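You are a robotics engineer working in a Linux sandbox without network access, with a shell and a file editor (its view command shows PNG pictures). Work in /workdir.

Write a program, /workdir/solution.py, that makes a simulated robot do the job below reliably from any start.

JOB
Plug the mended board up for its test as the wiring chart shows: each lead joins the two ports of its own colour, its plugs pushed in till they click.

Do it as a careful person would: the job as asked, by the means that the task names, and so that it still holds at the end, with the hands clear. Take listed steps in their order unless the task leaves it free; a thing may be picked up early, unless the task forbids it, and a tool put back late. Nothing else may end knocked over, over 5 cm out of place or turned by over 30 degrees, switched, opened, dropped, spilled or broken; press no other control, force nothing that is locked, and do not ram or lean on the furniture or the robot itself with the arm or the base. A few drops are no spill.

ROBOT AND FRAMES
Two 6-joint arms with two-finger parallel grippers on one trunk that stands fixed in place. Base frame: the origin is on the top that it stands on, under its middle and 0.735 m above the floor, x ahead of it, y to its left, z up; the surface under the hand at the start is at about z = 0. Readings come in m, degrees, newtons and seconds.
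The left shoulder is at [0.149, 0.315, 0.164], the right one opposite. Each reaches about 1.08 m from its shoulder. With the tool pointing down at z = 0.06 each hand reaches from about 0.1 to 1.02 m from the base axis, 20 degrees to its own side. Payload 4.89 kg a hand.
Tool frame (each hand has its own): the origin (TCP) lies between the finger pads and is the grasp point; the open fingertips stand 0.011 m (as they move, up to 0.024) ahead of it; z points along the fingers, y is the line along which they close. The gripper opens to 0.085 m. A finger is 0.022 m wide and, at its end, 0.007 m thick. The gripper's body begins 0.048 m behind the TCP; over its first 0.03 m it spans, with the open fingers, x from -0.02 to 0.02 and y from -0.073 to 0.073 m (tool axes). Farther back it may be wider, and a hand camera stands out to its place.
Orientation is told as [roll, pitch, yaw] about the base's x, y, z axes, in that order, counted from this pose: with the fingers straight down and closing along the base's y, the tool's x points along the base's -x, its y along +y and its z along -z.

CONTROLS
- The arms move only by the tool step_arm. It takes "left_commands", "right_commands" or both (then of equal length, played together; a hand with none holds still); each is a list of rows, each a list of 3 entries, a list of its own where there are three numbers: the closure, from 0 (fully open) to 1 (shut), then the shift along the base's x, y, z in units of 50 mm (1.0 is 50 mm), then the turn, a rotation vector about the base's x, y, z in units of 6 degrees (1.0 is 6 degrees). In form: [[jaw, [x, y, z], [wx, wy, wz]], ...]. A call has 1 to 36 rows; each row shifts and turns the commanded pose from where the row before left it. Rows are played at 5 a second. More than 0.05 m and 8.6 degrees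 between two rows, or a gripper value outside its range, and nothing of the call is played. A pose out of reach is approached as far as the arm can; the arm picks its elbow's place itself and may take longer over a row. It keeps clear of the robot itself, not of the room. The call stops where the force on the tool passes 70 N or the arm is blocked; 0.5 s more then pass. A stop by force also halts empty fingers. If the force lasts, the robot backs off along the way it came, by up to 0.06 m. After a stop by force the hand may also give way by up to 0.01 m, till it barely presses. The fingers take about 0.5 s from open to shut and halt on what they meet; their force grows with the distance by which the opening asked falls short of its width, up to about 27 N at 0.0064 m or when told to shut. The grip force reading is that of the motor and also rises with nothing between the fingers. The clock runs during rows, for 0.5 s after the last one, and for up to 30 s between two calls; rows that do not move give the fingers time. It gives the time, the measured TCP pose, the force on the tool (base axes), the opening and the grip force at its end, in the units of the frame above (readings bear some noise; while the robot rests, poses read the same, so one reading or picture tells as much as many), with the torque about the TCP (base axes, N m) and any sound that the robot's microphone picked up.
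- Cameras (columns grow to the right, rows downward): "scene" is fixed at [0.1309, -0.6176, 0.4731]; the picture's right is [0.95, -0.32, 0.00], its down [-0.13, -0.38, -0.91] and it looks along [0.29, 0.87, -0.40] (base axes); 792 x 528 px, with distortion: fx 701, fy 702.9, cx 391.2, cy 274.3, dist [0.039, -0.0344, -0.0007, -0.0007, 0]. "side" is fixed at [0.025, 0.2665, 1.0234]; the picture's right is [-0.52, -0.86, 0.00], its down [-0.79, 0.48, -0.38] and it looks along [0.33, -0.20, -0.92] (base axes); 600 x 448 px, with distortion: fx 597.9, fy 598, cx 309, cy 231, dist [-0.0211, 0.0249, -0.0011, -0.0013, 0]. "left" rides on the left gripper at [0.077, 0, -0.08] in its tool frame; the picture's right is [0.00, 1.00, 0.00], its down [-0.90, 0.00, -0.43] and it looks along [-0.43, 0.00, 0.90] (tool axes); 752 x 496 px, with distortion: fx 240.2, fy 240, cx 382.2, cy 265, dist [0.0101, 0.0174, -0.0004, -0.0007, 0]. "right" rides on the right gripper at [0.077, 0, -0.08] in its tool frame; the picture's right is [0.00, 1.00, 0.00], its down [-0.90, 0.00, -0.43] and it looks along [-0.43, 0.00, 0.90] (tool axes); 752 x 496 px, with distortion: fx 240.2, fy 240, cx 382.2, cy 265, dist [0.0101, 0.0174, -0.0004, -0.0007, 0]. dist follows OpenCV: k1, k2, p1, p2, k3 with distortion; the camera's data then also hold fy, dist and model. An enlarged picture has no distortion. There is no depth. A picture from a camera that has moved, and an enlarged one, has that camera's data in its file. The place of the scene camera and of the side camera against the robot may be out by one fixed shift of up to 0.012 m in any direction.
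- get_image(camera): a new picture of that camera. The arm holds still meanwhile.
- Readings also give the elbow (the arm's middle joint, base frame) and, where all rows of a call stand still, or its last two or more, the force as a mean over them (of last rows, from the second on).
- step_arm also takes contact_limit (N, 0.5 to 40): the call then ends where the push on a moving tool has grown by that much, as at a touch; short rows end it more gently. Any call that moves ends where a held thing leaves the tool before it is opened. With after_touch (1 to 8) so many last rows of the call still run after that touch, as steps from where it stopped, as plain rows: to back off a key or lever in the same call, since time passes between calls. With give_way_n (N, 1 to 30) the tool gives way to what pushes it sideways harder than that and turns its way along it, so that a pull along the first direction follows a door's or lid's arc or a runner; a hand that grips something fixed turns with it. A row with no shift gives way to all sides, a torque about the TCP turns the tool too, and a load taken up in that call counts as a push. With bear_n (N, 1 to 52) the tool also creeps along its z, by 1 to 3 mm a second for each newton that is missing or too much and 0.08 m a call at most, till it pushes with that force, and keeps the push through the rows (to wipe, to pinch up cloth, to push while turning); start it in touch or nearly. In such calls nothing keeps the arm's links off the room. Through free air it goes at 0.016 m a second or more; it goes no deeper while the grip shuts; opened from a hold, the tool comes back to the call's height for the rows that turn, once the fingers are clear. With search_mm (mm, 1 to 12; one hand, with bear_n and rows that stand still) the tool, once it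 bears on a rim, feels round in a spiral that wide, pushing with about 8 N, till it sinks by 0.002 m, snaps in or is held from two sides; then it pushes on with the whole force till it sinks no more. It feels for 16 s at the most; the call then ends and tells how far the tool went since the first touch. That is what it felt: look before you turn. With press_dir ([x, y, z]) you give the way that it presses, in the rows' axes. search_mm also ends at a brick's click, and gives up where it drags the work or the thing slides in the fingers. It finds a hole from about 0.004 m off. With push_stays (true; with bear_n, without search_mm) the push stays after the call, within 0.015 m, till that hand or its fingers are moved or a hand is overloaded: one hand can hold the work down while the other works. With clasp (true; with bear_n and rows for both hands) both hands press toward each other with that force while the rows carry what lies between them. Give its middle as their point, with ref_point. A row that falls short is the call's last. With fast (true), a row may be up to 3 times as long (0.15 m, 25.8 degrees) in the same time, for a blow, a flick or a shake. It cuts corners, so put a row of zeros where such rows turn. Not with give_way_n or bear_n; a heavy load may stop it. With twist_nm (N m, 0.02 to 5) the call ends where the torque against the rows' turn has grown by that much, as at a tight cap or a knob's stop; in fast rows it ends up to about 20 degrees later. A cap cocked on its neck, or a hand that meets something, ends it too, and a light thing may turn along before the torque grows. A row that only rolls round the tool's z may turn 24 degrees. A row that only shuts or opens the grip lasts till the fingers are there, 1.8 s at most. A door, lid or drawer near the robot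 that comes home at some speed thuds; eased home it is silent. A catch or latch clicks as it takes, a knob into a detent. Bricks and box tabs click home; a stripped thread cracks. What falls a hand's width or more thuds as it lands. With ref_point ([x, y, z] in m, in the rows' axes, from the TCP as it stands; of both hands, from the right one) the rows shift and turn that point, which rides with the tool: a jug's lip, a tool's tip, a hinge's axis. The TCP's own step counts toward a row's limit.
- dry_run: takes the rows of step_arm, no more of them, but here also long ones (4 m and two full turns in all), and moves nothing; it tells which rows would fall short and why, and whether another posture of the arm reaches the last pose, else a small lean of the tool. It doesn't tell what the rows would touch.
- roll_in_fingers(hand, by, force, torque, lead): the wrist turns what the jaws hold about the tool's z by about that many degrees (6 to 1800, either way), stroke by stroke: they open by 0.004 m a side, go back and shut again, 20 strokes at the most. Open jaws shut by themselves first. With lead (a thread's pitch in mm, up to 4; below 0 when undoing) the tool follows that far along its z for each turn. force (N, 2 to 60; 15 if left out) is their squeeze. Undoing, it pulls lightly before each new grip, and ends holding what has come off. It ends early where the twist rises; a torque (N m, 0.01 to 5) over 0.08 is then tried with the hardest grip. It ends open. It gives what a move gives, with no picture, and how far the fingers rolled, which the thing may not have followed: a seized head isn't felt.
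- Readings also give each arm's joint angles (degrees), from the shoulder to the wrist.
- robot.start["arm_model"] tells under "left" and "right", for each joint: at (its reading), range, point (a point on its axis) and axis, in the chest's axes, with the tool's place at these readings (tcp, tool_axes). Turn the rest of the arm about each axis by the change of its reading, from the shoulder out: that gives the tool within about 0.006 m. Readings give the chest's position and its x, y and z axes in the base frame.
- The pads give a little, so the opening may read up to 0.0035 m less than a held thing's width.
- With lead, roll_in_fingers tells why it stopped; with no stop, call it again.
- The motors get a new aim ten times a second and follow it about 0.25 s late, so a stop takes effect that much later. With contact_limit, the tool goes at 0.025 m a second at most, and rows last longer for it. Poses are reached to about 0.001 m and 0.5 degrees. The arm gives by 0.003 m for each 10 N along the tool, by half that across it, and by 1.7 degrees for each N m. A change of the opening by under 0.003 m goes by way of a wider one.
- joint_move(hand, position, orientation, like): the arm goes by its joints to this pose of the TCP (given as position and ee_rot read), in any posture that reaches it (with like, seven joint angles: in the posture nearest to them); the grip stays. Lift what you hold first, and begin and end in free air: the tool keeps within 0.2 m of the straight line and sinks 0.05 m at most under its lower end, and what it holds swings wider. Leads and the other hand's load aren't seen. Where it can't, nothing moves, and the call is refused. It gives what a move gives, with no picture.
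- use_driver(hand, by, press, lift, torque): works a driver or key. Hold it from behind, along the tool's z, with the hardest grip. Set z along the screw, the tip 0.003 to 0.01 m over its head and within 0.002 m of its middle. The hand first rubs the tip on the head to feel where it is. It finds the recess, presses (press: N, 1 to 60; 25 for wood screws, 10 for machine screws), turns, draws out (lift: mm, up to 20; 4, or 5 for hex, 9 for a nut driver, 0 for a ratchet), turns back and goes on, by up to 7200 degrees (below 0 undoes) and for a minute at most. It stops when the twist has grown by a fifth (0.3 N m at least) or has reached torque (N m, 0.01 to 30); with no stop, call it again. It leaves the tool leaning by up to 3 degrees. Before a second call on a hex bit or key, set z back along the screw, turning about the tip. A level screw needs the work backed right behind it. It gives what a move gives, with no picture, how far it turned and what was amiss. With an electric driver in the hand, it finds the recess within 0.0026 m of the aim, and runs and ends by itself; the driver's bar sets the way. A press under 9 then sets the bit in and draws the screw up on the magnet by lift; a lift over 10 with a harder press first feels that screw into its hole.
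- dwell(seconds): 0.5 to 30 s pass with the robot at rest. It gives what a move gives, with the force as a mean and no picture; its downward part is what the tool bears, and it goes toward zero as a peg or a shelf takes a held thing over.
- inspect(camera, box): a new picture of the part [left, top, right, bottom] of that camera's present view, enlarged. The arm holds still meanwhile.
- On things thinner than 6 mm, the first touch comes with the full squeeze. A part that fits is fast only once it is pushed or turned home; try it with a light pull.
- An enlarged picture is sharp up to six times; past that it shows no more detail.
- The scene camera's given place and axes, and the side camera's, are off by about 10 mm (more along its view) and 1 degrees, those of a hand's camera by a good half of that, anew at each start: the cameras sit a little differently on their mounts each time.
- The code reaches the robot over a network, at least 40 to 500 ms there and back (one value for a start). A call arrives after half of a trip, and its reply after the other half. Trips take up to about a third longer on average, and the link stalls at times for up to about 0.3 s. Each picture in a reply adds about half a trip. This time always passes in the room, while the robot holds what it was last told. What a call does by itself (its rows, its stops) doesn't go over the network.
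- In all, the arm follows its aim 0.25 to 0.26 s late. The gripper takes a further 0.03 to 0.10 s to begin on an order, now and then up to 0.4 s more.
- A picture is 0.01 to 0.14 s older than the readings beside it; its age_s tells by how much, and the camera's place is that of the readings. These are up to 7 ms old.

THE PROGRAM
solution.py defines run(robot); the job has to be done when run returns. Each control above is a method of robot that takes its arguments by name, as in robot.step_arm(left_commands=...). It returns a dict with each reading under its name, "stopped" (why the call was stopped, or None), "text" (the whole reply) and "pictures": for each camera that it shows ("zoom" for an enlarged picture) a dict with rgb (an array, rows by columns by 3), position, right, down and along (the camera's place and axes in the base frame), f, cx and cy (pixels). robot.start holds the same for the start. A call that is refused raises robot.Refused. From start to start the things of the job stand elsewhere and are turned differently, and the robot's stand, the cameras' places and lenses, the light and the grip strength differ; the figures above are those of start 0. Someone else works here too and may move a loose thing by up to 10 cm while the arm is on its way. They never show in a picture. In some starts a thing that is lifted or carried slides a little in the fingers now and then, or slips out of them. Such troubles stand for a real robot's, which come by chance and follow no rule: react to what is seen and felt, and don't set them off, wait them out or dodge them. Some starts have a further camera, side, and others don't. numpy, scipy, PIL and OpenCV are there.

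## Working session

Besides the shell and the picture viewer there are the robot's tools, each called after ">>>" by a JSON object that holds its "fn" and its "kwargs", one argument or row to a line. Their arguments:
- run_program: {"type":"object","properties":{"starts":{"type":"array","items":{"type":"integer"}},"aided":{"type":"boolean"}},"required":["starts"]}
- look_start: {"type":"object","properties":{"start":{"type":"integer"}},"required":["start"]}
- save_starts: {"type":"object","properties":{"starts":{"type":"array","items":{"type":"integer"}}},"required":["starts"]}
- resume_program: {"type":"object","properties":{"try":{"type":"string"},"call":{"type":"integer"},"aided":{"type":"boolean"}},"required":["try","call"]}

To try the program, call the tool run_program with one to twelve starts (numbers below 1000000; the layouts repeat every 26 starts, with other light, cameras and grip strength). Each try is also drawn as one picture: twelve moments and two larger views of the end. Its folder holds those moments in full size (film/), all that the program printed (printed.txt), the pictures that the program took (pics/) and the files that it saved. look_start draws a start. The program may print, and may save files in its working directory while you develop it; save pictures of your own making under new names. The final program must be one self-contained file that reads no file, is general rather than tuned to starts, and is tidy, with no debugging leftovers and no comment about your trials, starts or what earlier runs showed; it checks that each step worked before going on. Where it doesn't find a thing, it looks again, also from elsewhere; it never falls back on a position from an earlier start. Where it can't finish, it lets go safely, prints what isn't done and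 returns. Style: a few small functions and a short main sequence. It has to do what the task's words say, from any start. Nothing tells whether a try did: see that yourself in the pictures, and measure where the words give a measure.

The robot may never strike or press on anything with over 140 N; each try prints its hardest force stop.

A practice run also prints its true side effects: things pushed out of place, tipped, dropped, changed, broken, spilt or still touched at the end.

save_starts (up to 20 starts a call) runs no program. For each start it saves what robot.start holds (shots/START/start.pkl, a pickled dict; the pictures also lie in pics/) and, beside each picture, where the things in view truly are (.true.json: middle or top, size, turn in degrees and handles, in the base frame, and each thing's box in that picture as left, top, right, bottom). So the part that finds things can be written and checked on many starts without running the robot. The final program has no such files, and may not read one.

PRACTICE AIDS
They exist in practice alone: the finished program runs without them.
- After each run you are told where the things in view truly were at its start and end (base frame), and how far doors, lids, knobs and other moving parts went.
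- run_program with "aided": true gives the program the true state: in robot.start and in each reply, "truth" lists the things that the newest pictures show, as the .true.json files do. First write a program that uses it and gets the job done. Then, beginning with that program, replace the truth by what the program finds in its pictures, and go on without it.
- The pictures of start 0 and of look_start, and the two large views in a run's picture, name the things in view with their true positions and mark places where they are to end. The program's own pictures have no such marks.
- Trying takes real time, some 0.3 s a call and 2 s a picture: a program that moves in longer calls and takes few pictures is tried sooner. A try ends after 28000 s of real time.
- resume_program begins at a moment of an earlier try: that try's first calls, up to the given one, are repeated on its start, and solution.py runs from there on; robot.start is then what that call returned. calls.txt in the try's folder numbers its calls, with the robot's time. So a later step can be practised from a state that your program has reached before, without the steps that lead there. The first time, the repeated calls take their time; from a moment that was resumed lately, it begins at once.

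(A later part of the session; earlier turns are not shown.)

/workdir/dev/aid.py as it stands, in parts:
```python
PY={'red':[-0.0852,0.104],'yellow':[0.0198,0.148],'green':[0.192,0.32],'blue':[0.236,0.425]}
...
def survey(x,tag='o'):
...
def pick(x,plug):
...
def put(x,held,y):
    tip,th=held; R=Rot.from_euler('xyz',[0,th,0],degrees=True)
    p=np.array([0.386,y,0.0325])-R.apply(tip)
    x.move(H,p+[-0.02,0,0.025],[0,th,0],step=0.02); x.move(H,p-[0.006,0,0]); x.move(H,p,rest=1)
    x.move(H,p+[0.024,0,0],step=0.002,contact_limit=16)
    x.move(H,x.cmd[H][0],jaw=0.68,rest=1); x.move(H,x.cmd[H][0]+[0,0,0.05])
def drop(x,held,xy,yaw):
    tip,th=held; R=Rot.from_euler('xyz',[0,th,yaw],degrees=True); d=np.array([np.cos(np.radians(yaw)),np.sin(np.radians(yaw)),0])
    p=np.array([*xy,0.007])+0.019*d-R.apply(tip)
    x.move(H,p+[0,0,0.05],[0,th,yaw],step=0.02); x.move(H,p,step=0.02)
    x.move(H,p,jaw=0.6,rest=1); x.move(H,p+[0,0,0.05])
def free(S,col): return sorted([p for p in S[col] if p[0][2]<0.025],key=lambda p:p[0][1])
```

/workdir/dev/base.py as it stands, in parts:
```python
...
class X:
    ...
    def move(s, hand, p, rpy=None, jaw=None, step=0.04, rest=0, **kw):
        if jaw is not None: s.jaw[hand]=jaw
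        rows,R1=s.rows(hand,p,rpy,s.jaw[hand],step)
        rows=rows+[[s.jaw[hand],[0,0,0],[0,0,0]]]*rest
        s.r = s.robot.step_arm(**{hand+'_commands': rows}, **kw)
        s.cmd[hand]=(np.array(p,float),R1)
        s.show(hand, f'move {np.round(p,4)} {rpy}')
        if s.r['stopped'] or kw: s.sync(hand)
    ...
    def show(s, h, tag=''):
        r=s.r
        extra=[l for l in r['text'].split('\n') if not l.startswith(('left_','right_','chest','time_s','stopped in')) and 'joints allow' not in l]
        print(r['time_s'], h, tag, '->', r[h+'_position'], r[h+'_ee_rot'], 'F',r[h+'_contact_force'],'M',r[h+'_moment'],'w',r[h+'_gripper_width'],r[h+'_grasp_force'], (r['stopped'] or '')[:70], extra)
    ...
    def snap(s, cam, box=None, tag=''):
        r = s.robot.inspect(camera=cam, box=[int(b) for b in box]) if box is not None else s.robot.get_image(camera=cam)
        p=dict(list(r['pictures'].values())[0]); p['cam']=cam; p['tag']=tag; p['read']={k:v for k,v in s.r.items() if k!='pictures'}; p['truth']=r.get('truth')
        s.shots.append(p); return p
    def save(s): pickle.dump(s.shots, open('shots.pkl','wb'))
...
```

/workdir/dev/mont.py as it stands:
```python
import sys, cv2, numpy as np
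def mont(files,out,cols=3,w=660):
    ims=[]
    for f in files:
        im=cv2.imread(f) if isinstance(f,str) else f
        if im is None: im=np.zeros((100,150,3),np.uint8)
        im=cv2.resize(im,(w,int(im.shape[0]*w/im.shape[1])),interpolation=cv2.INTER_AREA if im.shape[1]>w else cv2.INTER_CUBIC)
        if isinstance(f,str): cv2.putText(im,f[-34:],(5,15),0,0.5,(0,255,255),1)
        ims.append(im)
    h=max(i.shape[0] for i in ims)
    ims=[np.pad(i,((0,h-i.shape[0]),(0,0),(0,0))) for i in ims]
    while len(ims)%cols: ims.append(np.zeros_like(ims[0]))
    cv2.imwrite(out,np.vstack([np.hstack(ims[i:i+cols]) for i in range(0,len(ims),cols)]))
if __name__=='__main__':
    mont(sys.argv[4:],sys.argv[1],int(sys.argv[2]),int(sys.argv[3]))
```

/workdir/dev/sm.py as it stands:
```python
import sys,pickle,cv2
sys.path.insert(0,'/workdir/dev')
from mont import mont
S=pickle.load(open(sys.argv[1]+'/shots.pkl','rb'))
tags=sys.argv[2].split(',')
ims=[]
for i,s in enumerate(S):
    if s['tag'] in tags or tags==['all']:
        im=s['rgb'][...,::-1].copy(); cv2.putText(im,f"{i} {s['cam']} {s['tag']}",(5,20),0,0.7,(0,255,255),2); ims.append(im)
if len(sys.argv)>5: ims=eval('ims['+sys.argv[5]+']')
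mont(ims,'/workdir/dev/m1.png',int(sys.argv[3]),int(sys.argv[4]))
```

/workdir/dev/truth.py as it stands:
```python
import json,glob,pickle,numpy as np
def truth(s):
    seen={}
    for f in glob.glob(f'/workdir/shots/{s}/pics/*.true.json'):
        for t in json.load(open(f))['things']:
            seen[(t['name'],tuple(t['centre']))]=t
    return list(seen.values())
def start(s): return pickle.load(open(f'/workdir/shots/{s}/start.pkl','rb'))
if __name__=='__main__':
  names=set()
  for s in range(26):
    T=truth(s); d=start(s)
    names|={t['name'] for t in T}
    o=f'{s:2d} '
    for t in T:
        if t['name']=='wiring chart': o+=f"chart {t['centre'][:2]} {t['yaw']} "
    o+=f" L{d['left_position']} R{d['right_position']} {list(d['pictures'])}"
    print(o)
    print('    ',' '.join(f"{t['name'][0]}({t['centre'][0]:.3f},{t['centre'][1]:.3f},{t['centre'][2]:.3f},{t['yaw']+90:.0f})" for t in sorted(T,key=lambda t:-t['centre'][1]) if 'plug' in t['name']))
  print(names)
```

View /workdir/dev/m1.png

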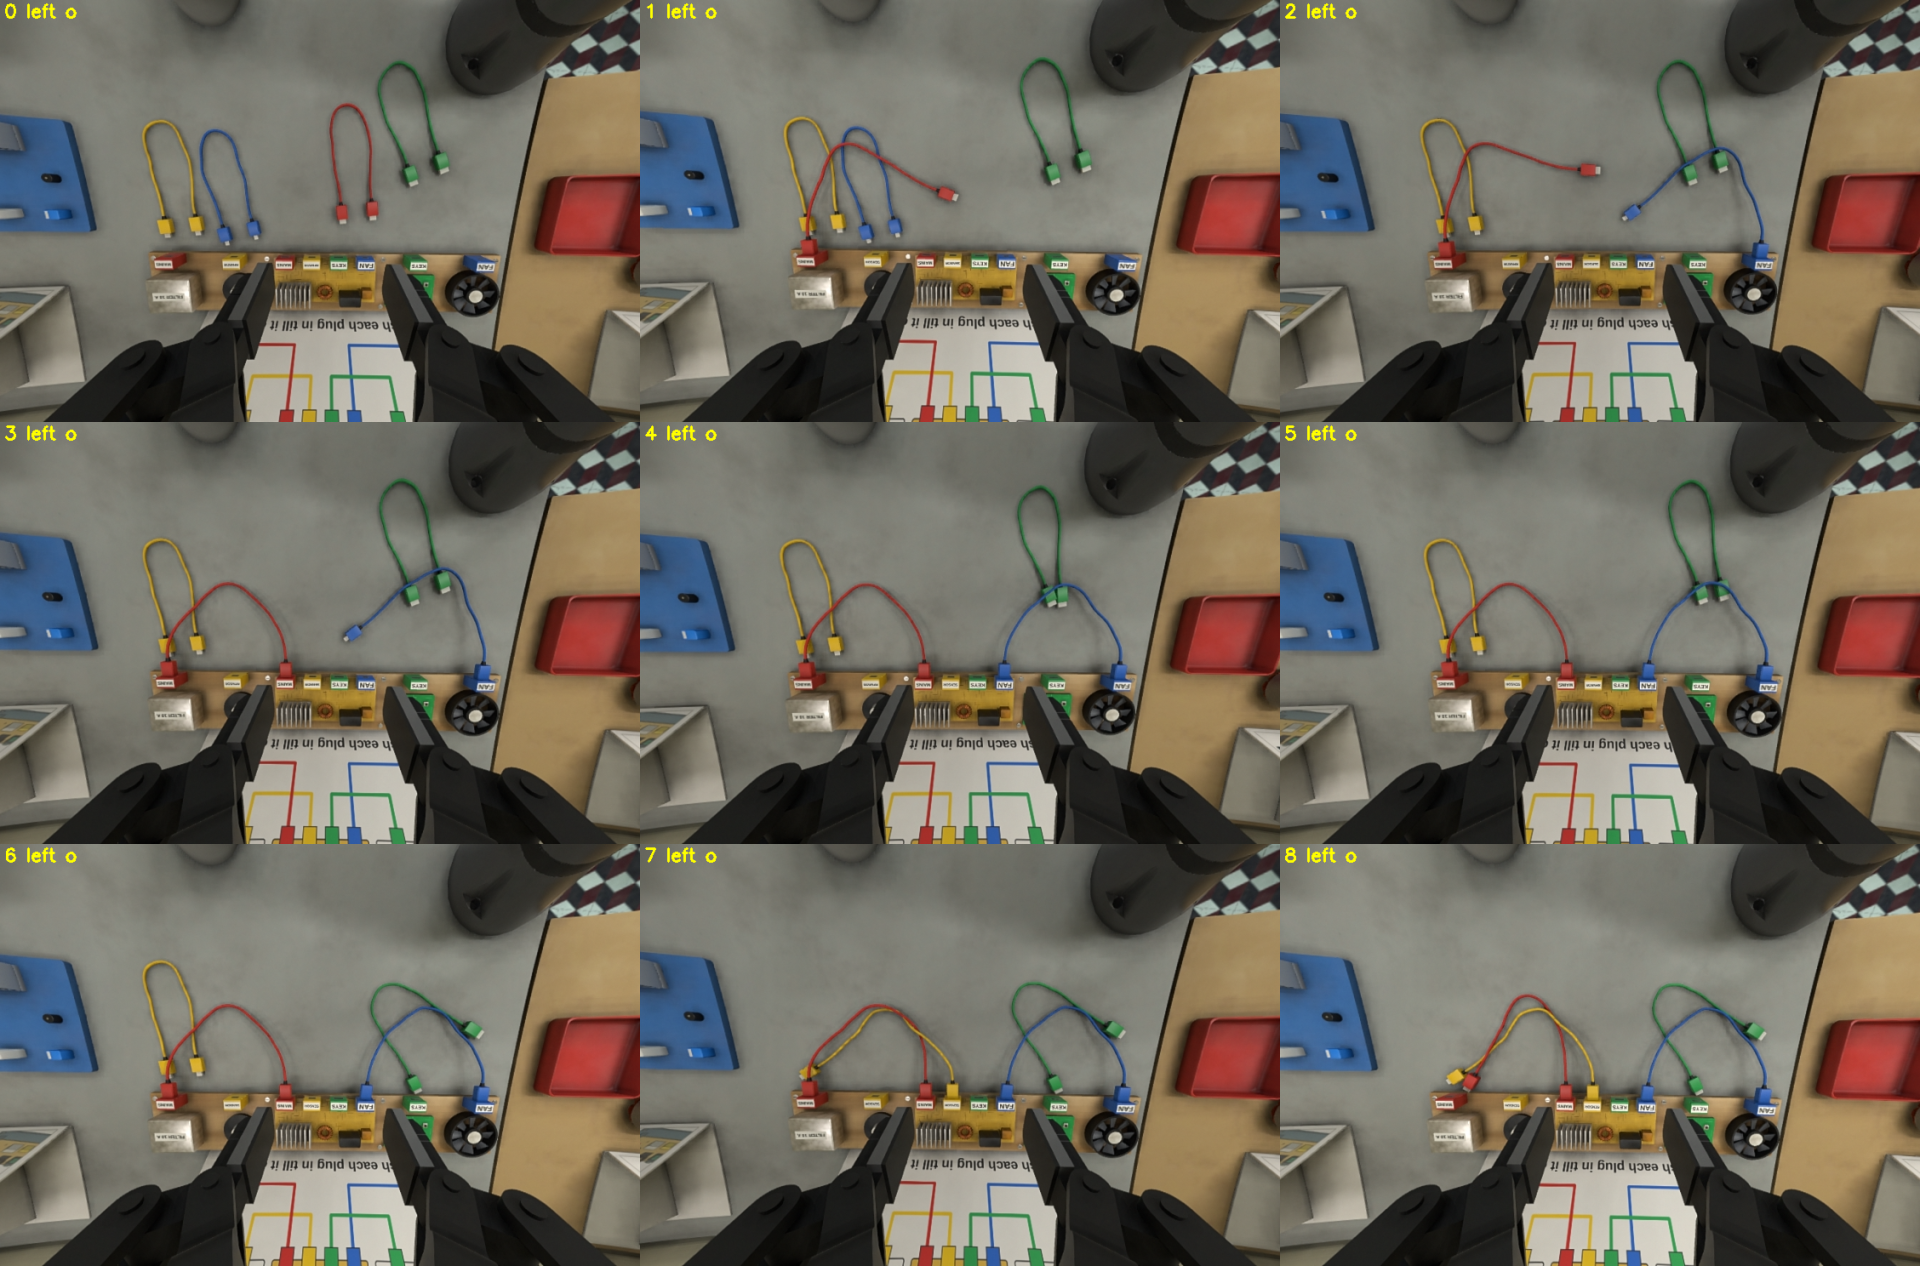

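```bash
cd /workdir; cat dev/base.py dev/aid.py - > solution.py <<'E'
def run(robot):
    x=X(robot); show=x.show
    x.show=lambda h,tag='': show(h,tag) if (x.r['stopped'] or 'heard' in x.r['text'] or 'reach' in x.r['text']) else None
    x.move('right',[0.35,-0.4,0.35],[0,0,0])
    x.move(H,[0.35,0.3,0.3],[0,0,0])
    S=survey(x); drop(x,pick(x,free(S,'red')[0]),[0.16,-0.12],-80)
    for col,k,port in (('green',0,0),('green',0,1),('blue',-1,0),('blue',0,1),('yellow',-1,1),('yellow',0,0),('red',0,0),('red',0,1)):
        S=survey(x); print(col)
        put(x,pick(x,free(S,col)[k]),PY[col][port])
    survey(x); x.move(H,[0.35,0.4,0.35],[0,0,0]); x.snap('scene',[200,230,560,470],tag='s')
    x.save()
E
```

```text
(no output)
```

>>> {"fn": "run_program", "kwargs": {
  "starts": [0],
  "aided": true
}}

```text
start 0: the program ran to its end; ended at 191 s after 122 calls; force stops 0; side effects: none; picture: runs/010_start0/film.png
truly, at the start (base frame, m): blue lead middle [0.258, 0.0, 0.003]; blue plug middle [0.348, 0.046, 0.006], turned -78.0 degrees; blue plug middle [0.359, -0.005, 0.006], turned -78.0 degrees; green lead middle [0.154, 0.295, 0.003]; green plug middle [0.234, 0.358, 0.006], turned -67.0 degrees; green plug middle [0.254, 0.31, 0.006], turned -67.0 degrees; yellow lead middle [0.246, -0.086, 0.003]; yellow plug middle [0.341, -0.051, 0.006], turned -85.0 degrees; yellow plug middle [0.346, -0.103, 0.006], turned -85.0 degrees; red lead middle [0.218, 0.211, 0.003]; red plug middle [0.312, 0.249, 0.006], turned -83.0 degrees; red plug middle [0.319, 0.198, 0.006], turned -83.0 degrees; wiring chart middle [0.591, 0.166, 0.133], turned -90.0 degrees; red scrap tray middle [0.32, 0.595, 0.014], turned -90.0 degrees; new copper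 stator middle [0.41, 0.715, 0.019], turned -90.0 degrees; burnt stator middle [0.235, 0.715, 0.019], turned -90.0 degrees
truly, at the end (base frame, m): blue lead middle [0.307, 0.329, 0.025]; blue plug middle [0.379, 0.236, 0.032], turned -90.0 degrees; blue plug middle [0.379, 0.425, 0.032], turned -90.0 degrees; green lead middle [0.248, 0.223, 0.01]; green plug middle [0.241, 0.357, 0.006], turned -15.0 degrees; green plug middle [0.379, 0.192, 0.032], turned -90.0 degrees; yellow lead middle [0.286, 0.081, 0.016]; yellow plug middle [0.379, 0.148, 0.032], turned -89.0 degrees; yellow plug middle [0.379, 0.02, 0.032], turned -90.0 degrees; red lead middle [0.284, -0.011, 0.016]; red plug middle [0.365, 0.095, 0.006], turned -54.0 degrees; red plug middle [0.379, -0.085, 0.032], turned -90.0 degrees; white block capacitor middle [0.325, -0.32, 0.018], turned -90.0 degrees; power board leaflet middle [0.549, -0.49, 0.133], turned -90.0 degrees; blue relay middle [0.325, -0.25, 0.014], turned -90.0 degrees; finned heat sink middle [0.215, -0.305, 0.02], turned -90.0 degrees
']
SURVEY r(0.258,0.163,0.006,48,90) r(0.159,-0.119,0.006,-80,90) y(0.341,-0.051,0.006,5,90) y(0.347,-0.103,0.006,6,90) g(0.241,0.357,0.006,74,90) g(0.379,0.192,0.032,0,90) b(0.379,0.236,0.032,0,89) b(0.344,0.034,0.006,-50,90)
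blue
102.6 left move [0.3855 0.425  0.0525] None -> [0.3743, 0.4249, 0.0519] [0.1, 0.2, 0.1] F [-0.3, 1.1, -0.7] M [0.03, 0.0, 0.03] w 0.0177 26.8 stopped in row 11 (left hand): the force on the tool changed by as muc ['heard: snap']
SURVEY r(0.258,0.163,0.006,48,90) r(0.159,-0.119,0.006,-80,90) y(0.341,-0.051,0.006,5,90) y(0.347,-0.103,0.006,6,90) g(0.241,0.357,0.006,75,90) g(0.379,0.192,0.032,0,90) b(0.379,0.236,0.032,0,89) b(0.379,0.425,0.032,0,90)
yellow
123.0 left move [0.3859 0.148  0.0525] None -> [0.3733, 0.1479, 0.0523] [-0.1, 0.2, -0.2] F [-1.7, 0.7, -0.4] M [0.03, -0.04, 0.07] w 0.0179 26.5 stopped in row 11 (left hand): the force on the tool changed by as muc ['heard: snap']
SURVEY r(0.258,0.163,0.006,48,90) r(0.159,-0.119,0.006,-80,90) y(0.379,0.148,0.032,0,89) y(0.331,-0.055,0.006,-55,90) g(0.241,0.357,0.006,75,90) g(0.379,0.192,0.032,0,90) b(0.379,0.236,0.032,0,89) b(0.379,0.425,0.032,0,90)
yellow
142.2 left move [0.3858 0.0198 0.0528] None -> [0.3738, 0.0195, 0.0521] [0.2, 0.0, 0.2] F [-1.0, 0.4, -0.6] M [0.04, 0.01, 0.0] w 0.0176 26.6 stopped in row 12 (left hand): the force on the tool changed by as muc ['heard: snap']
SURVEY r(0.258,0.163,0.006,48,90) r(0.159,-0.119,0.006,-80,90) y(0.379,0.148,0.032,0,89) y(0.379,0.020,0.032,0,90) g(0.241,0.357,0.006,75,90) g(0.379,0.192,0.032,0,90) b(0.379,0.236,0.032,0,89) b(0.379,0.425,0.032,0,90)
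red
163.0 left move [ 0.3849 -0.0852  0.0517] None -> [0.3721, -0.0852, 0.0513] [-0.2, -0.2, 0.0] F [-0.6, 0.3, -0.6] M [-0.01, 0.0, -0.01] w 0.0181 26.7 stopped in row 11 (left hand): the force on the tool changed by as muc ['heard: snap']
SURVEY r(0.254,0.156,0.006,67,90) r(0.379,-0.085,0.032,0,89) y(0.379,0.148,0.032,0,89) y(0.379,0.020,0.032,0,90) g(0.241,0.357,0.006,75,90) g(0.379,0.192,0.032,0,90) b(0.379,0.236,0.032,0,89) b(0.379,0.425,0.032,0,90)
red
182.8 left move [0.3847 0.104  0.0531] None -> [0.3667, 0.103, 0.0525] [-0.2, 0.6, 0.0] F [-1.3, 1.5, -3.9] M [0.04, 0.09, 0.04] w 0.0178 27.1 stopped in row 8 (left hand): the force on the tool changed by as much []
SURVEY r(0.365,0.095,0.006,36,88) r(0.379,-0.085,0.032,0,89) y(0.379,0.148,0.032,1,89) y(0.379,0.020,0.032,0,90) g(0.241,0.357,0.006,75,90) g(0.379,0.192,0.032,0,90) b(0.379,0.236,0.032,0,89) b(0.379,0.425,0.032,0,90)
```

```bash
cd /workdir; python3 dev/sm.py runs/010_start0 all 4 500;  cut -c1-250 runs/010_start0/printed.txt | head -14
```

```text
SURVEY r(0.312,0.249,0.006,7,90) r(0.319,0.198,0.006,7,90) y(0.341,-0.051,0.006,5,90) y(0.346,-0.103,0.006,5,90) g(0.234,0.358,0.006,23,90) g(0.254,0.310,0.006,23,90) b(0.348,0.046,0.006,12,90) b(0.359,-0.005,0.006,12,90)
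SURVEY r(0.258,0.163,0.006,48,90) r(0.159,-0.120,0.006,-80,90) y(0.341,-0.051,0.006,5,90) y(0.347,-0.103,0.006,6,90) g(0.234,0.358,0.006,23,90) g(0.254,0.310,0.006,23,90) b(0.348,0.046,0.006,12,90) b(0.359,-0.005,0.006,12,90)
green
41.1 left move [0.3913 0.192  0.0537] None -> [0.3793, 0.192, 0.0532] [-0.3, 25.3, -0.3] F [0.4, -0.9, -0.8] M [0.0, -0.03, -0.03] w 0.0179 26.7 stopped in row 12 (left hand): the force on the tool changed by as muc ['heard: snap']
SURVEY r(0.258,0.163,0.006,48,90) r(0.159,-0.120,0.006,-80,90) y(0.341,-0.051,0.006,5,90) y(0.347,-0.103,0.006,6,90) g(0.241,0.357,0.006,74,90) g(0.379,0.192,0.032,0,90) b(0.348,0.046,0.006,12,90) b(0.359,-0.005,0.006,12,90)
green
48.8 left move [0.2413 0.3582 0.0878] [0, 25, np.float64(74.0)] -> [0.2573, 0.3242, 0.1207] [-0.7, 23.1, 60.5] F [-0.3, -0.4, 0.6] M [0.01, 0.0, 0.01] w 0.034 0.0  ["left hand out of reach, approached as far as the arm can: row 9 (row 9: the arm woul
SURVEY r(0.258,0.163,0.006,48,90) r(0.159,-0.120,0.006,-80,90) y(0.341,-0.051,0.006,5,90) y(0.347,-0.103,0.006,6,90) g(0.241,0.357,0.006,74,90) g(0.379,0.192,0.032,0,90) b(0.348,0.046,0.006,12,90) b(0.359,-0.005,0.006,12,90)
blue
81.0 left move [0.3841 0.236  0.0513] None -> [0.3719, 0.236, 0.051] [-0.1, 0.0, 0.1] F [-1.1, 0.2, 0.2] M [0.01, 0.01, 0.04] w 0.0179 26.4 stopped in row 11 (left hand): the force on the tool changed by as muc ['heard: snap']
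SURVEY r(0.258,0.163,0.006,48,90) r(0.159,-0.119,0.006,-80,90) y(0.341,-0.051,0.006,5,90) y(0.347,-0.103,0.006,6,90) g(0.241,0.357,0.006,74,90) g(0.379,0.192,0.032,0,90) b(0.379,0.236,0.032,0,89) b(0.344,0.034,0.006,-50,90)
blue
102.6 left move [0.3855 0.425  0.0525] None -> [0.3743, 0.4249, 0.0519] [0.1, 0.2, 0.1] F [-0.3, 1.1, -0.7] M [0.03, 0.0, 0.03] w 0.0177 26.8 stopped in row 11 (left hand): the force on the tool changed by as muc ['heard: snap']
SURVEY r(0.258,0.163,0.006,48,90) r(0.159,-0.119,0.006,-80,90) y(0.341,-0.051,0.006,5,90) y(0.347,-0.103,0.006,6,90) g(0.241,0.357,0.006,75,90) g(0.379,0.192,0.032,0,90) b(0.379,0.236,0.032,0,89) b(0.379,0.425,0.032,0,90)
```

View /workdir/dev/m1.png

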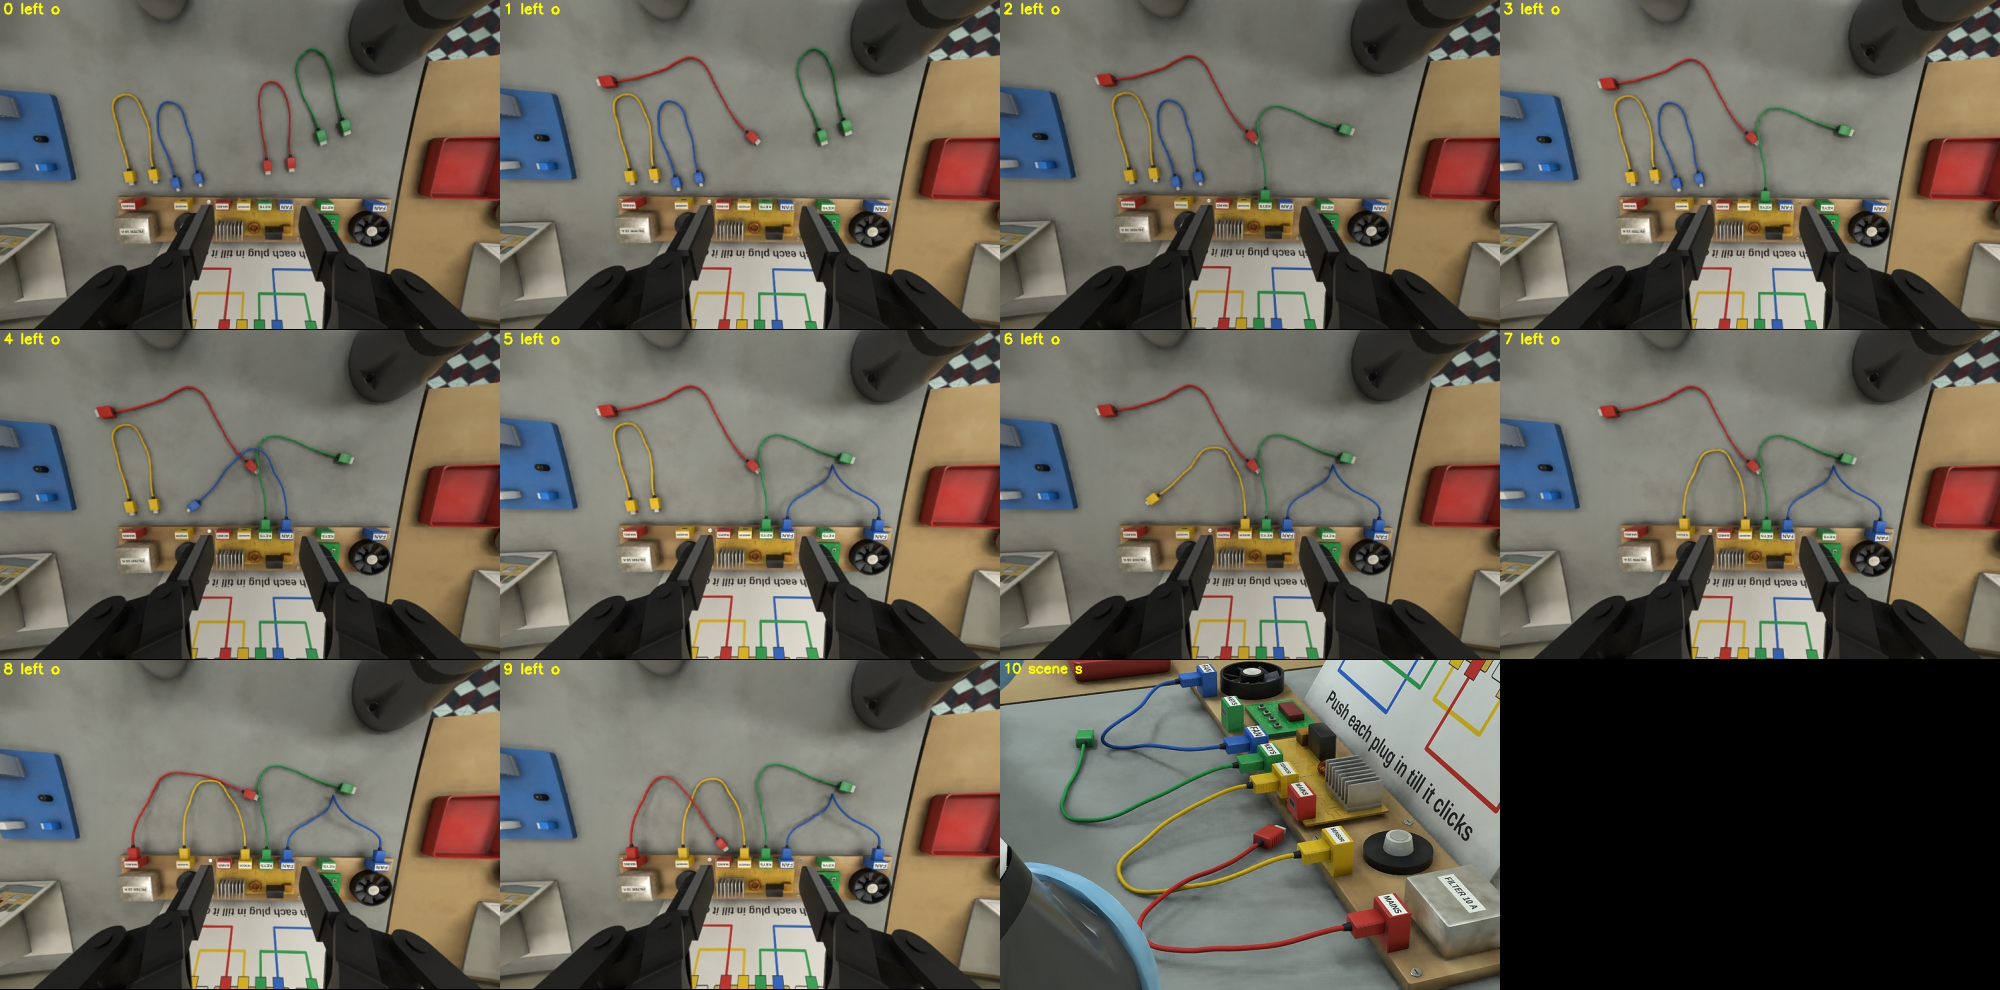

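```bash
cd /workdir; cat > dev/colstat.py <<'E'
from truth import *
import cv2
from geo import project
rows={c:[] for c in ('red','yellow','green','blue','table')}
for s in range(26):
    d=start(s); T=truth(s)
    for cam in ('left','right'):
        p=d['pictures'][cam]; im=p['rgb']; hsv=cv2.cvtColor(im.astype(np.float32)/255,cv2.COLOR_RGB2HSV)
        for t in json.load(open(f'/workdir/shots/{s}/pics/000_{cam}.true.json'))['things']:
            if 'plug' in t['name'] and 'box' in t:
                l,a,r,b=t['box']
                if l<0 or a<0 or r>751 or b>300: continue
                cx,cy=(l+r)//2,(a+b)//2
                rows[t['name'].split()[0]].append(np.median(hsv[cy-3:cy+2,cx-2:cx+3].reshape(-1,3),0))
        if cam=='right':
            rows['table'].append(np.median(im[0:60,250:600].reshape(-1,3),0))
for c,v in rows.items():
    v=np.array(v)
    if c=='red': v[:,0]=(v[:,0]+180)%360-180
    if c=='table': print(v.astype(int).tolist())
    else: print(c,len(v),np.percentile(v,[0,3,50,97,100],axis=0).T.round(2).tolist())
E
cd dev; python3 colstat.py; cd ..; python3 dev/mont.py dev/m1.png 4 480 shots/{4,5,9,11,14,17,19,20,23,24,25,7}/pics/000_right.png
```

```text
red 77 [[-1.56, -0.83, 3.26, 4.99, 5.68], [0.47, 0.51, 0.64, 0.77, 0.78], [0.39, 0.45, 0.6, 0.75, 0.78]]
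yellow 47 [[44.3, 44.79, 47.39, 49.55, 49.64], [0.68, 0.69, 0.79, 0.84, 0.85], [0.59, 0.61, 0.72, 0.88, 0.92]]
green 83 [[129.11, 130.63, 135.45, 140.29, 142.61], [0.37, 0.4, 0.57, 0.65, 0.67], [0.38, 0.41, 0.55, 0.66, 0.67]]
blue 70 [[216.18, 217.15, 218.9, 220.61, 220.83], [0.44, 0.55, 0.65, 0.73, 0.74], [0.45, 0.47, 0.56, 0.76, 0.81]]
[[99, 103, 96], [96, 100, 94], [97, 104, 100], [87, 92, 85], [90, 92, 86], [117, 123, 122], [90, 91, 86], [73, 76, 69], [106, 103, 94], [96, 99, 95], [88, 89, 80], [97, 101, 93], [108, 113, 107], [113, 113, 103], [91, 91, 84], [99, 102, 95], [102, 104, 96], [112, 110, 99], [103, 108, 94], [78, 82, 76], [93, 96, 92], [99, 98, 92], [86, 83, 74], [86, 86, 78], [94, 97, 88], [97, 100, 97]]
```

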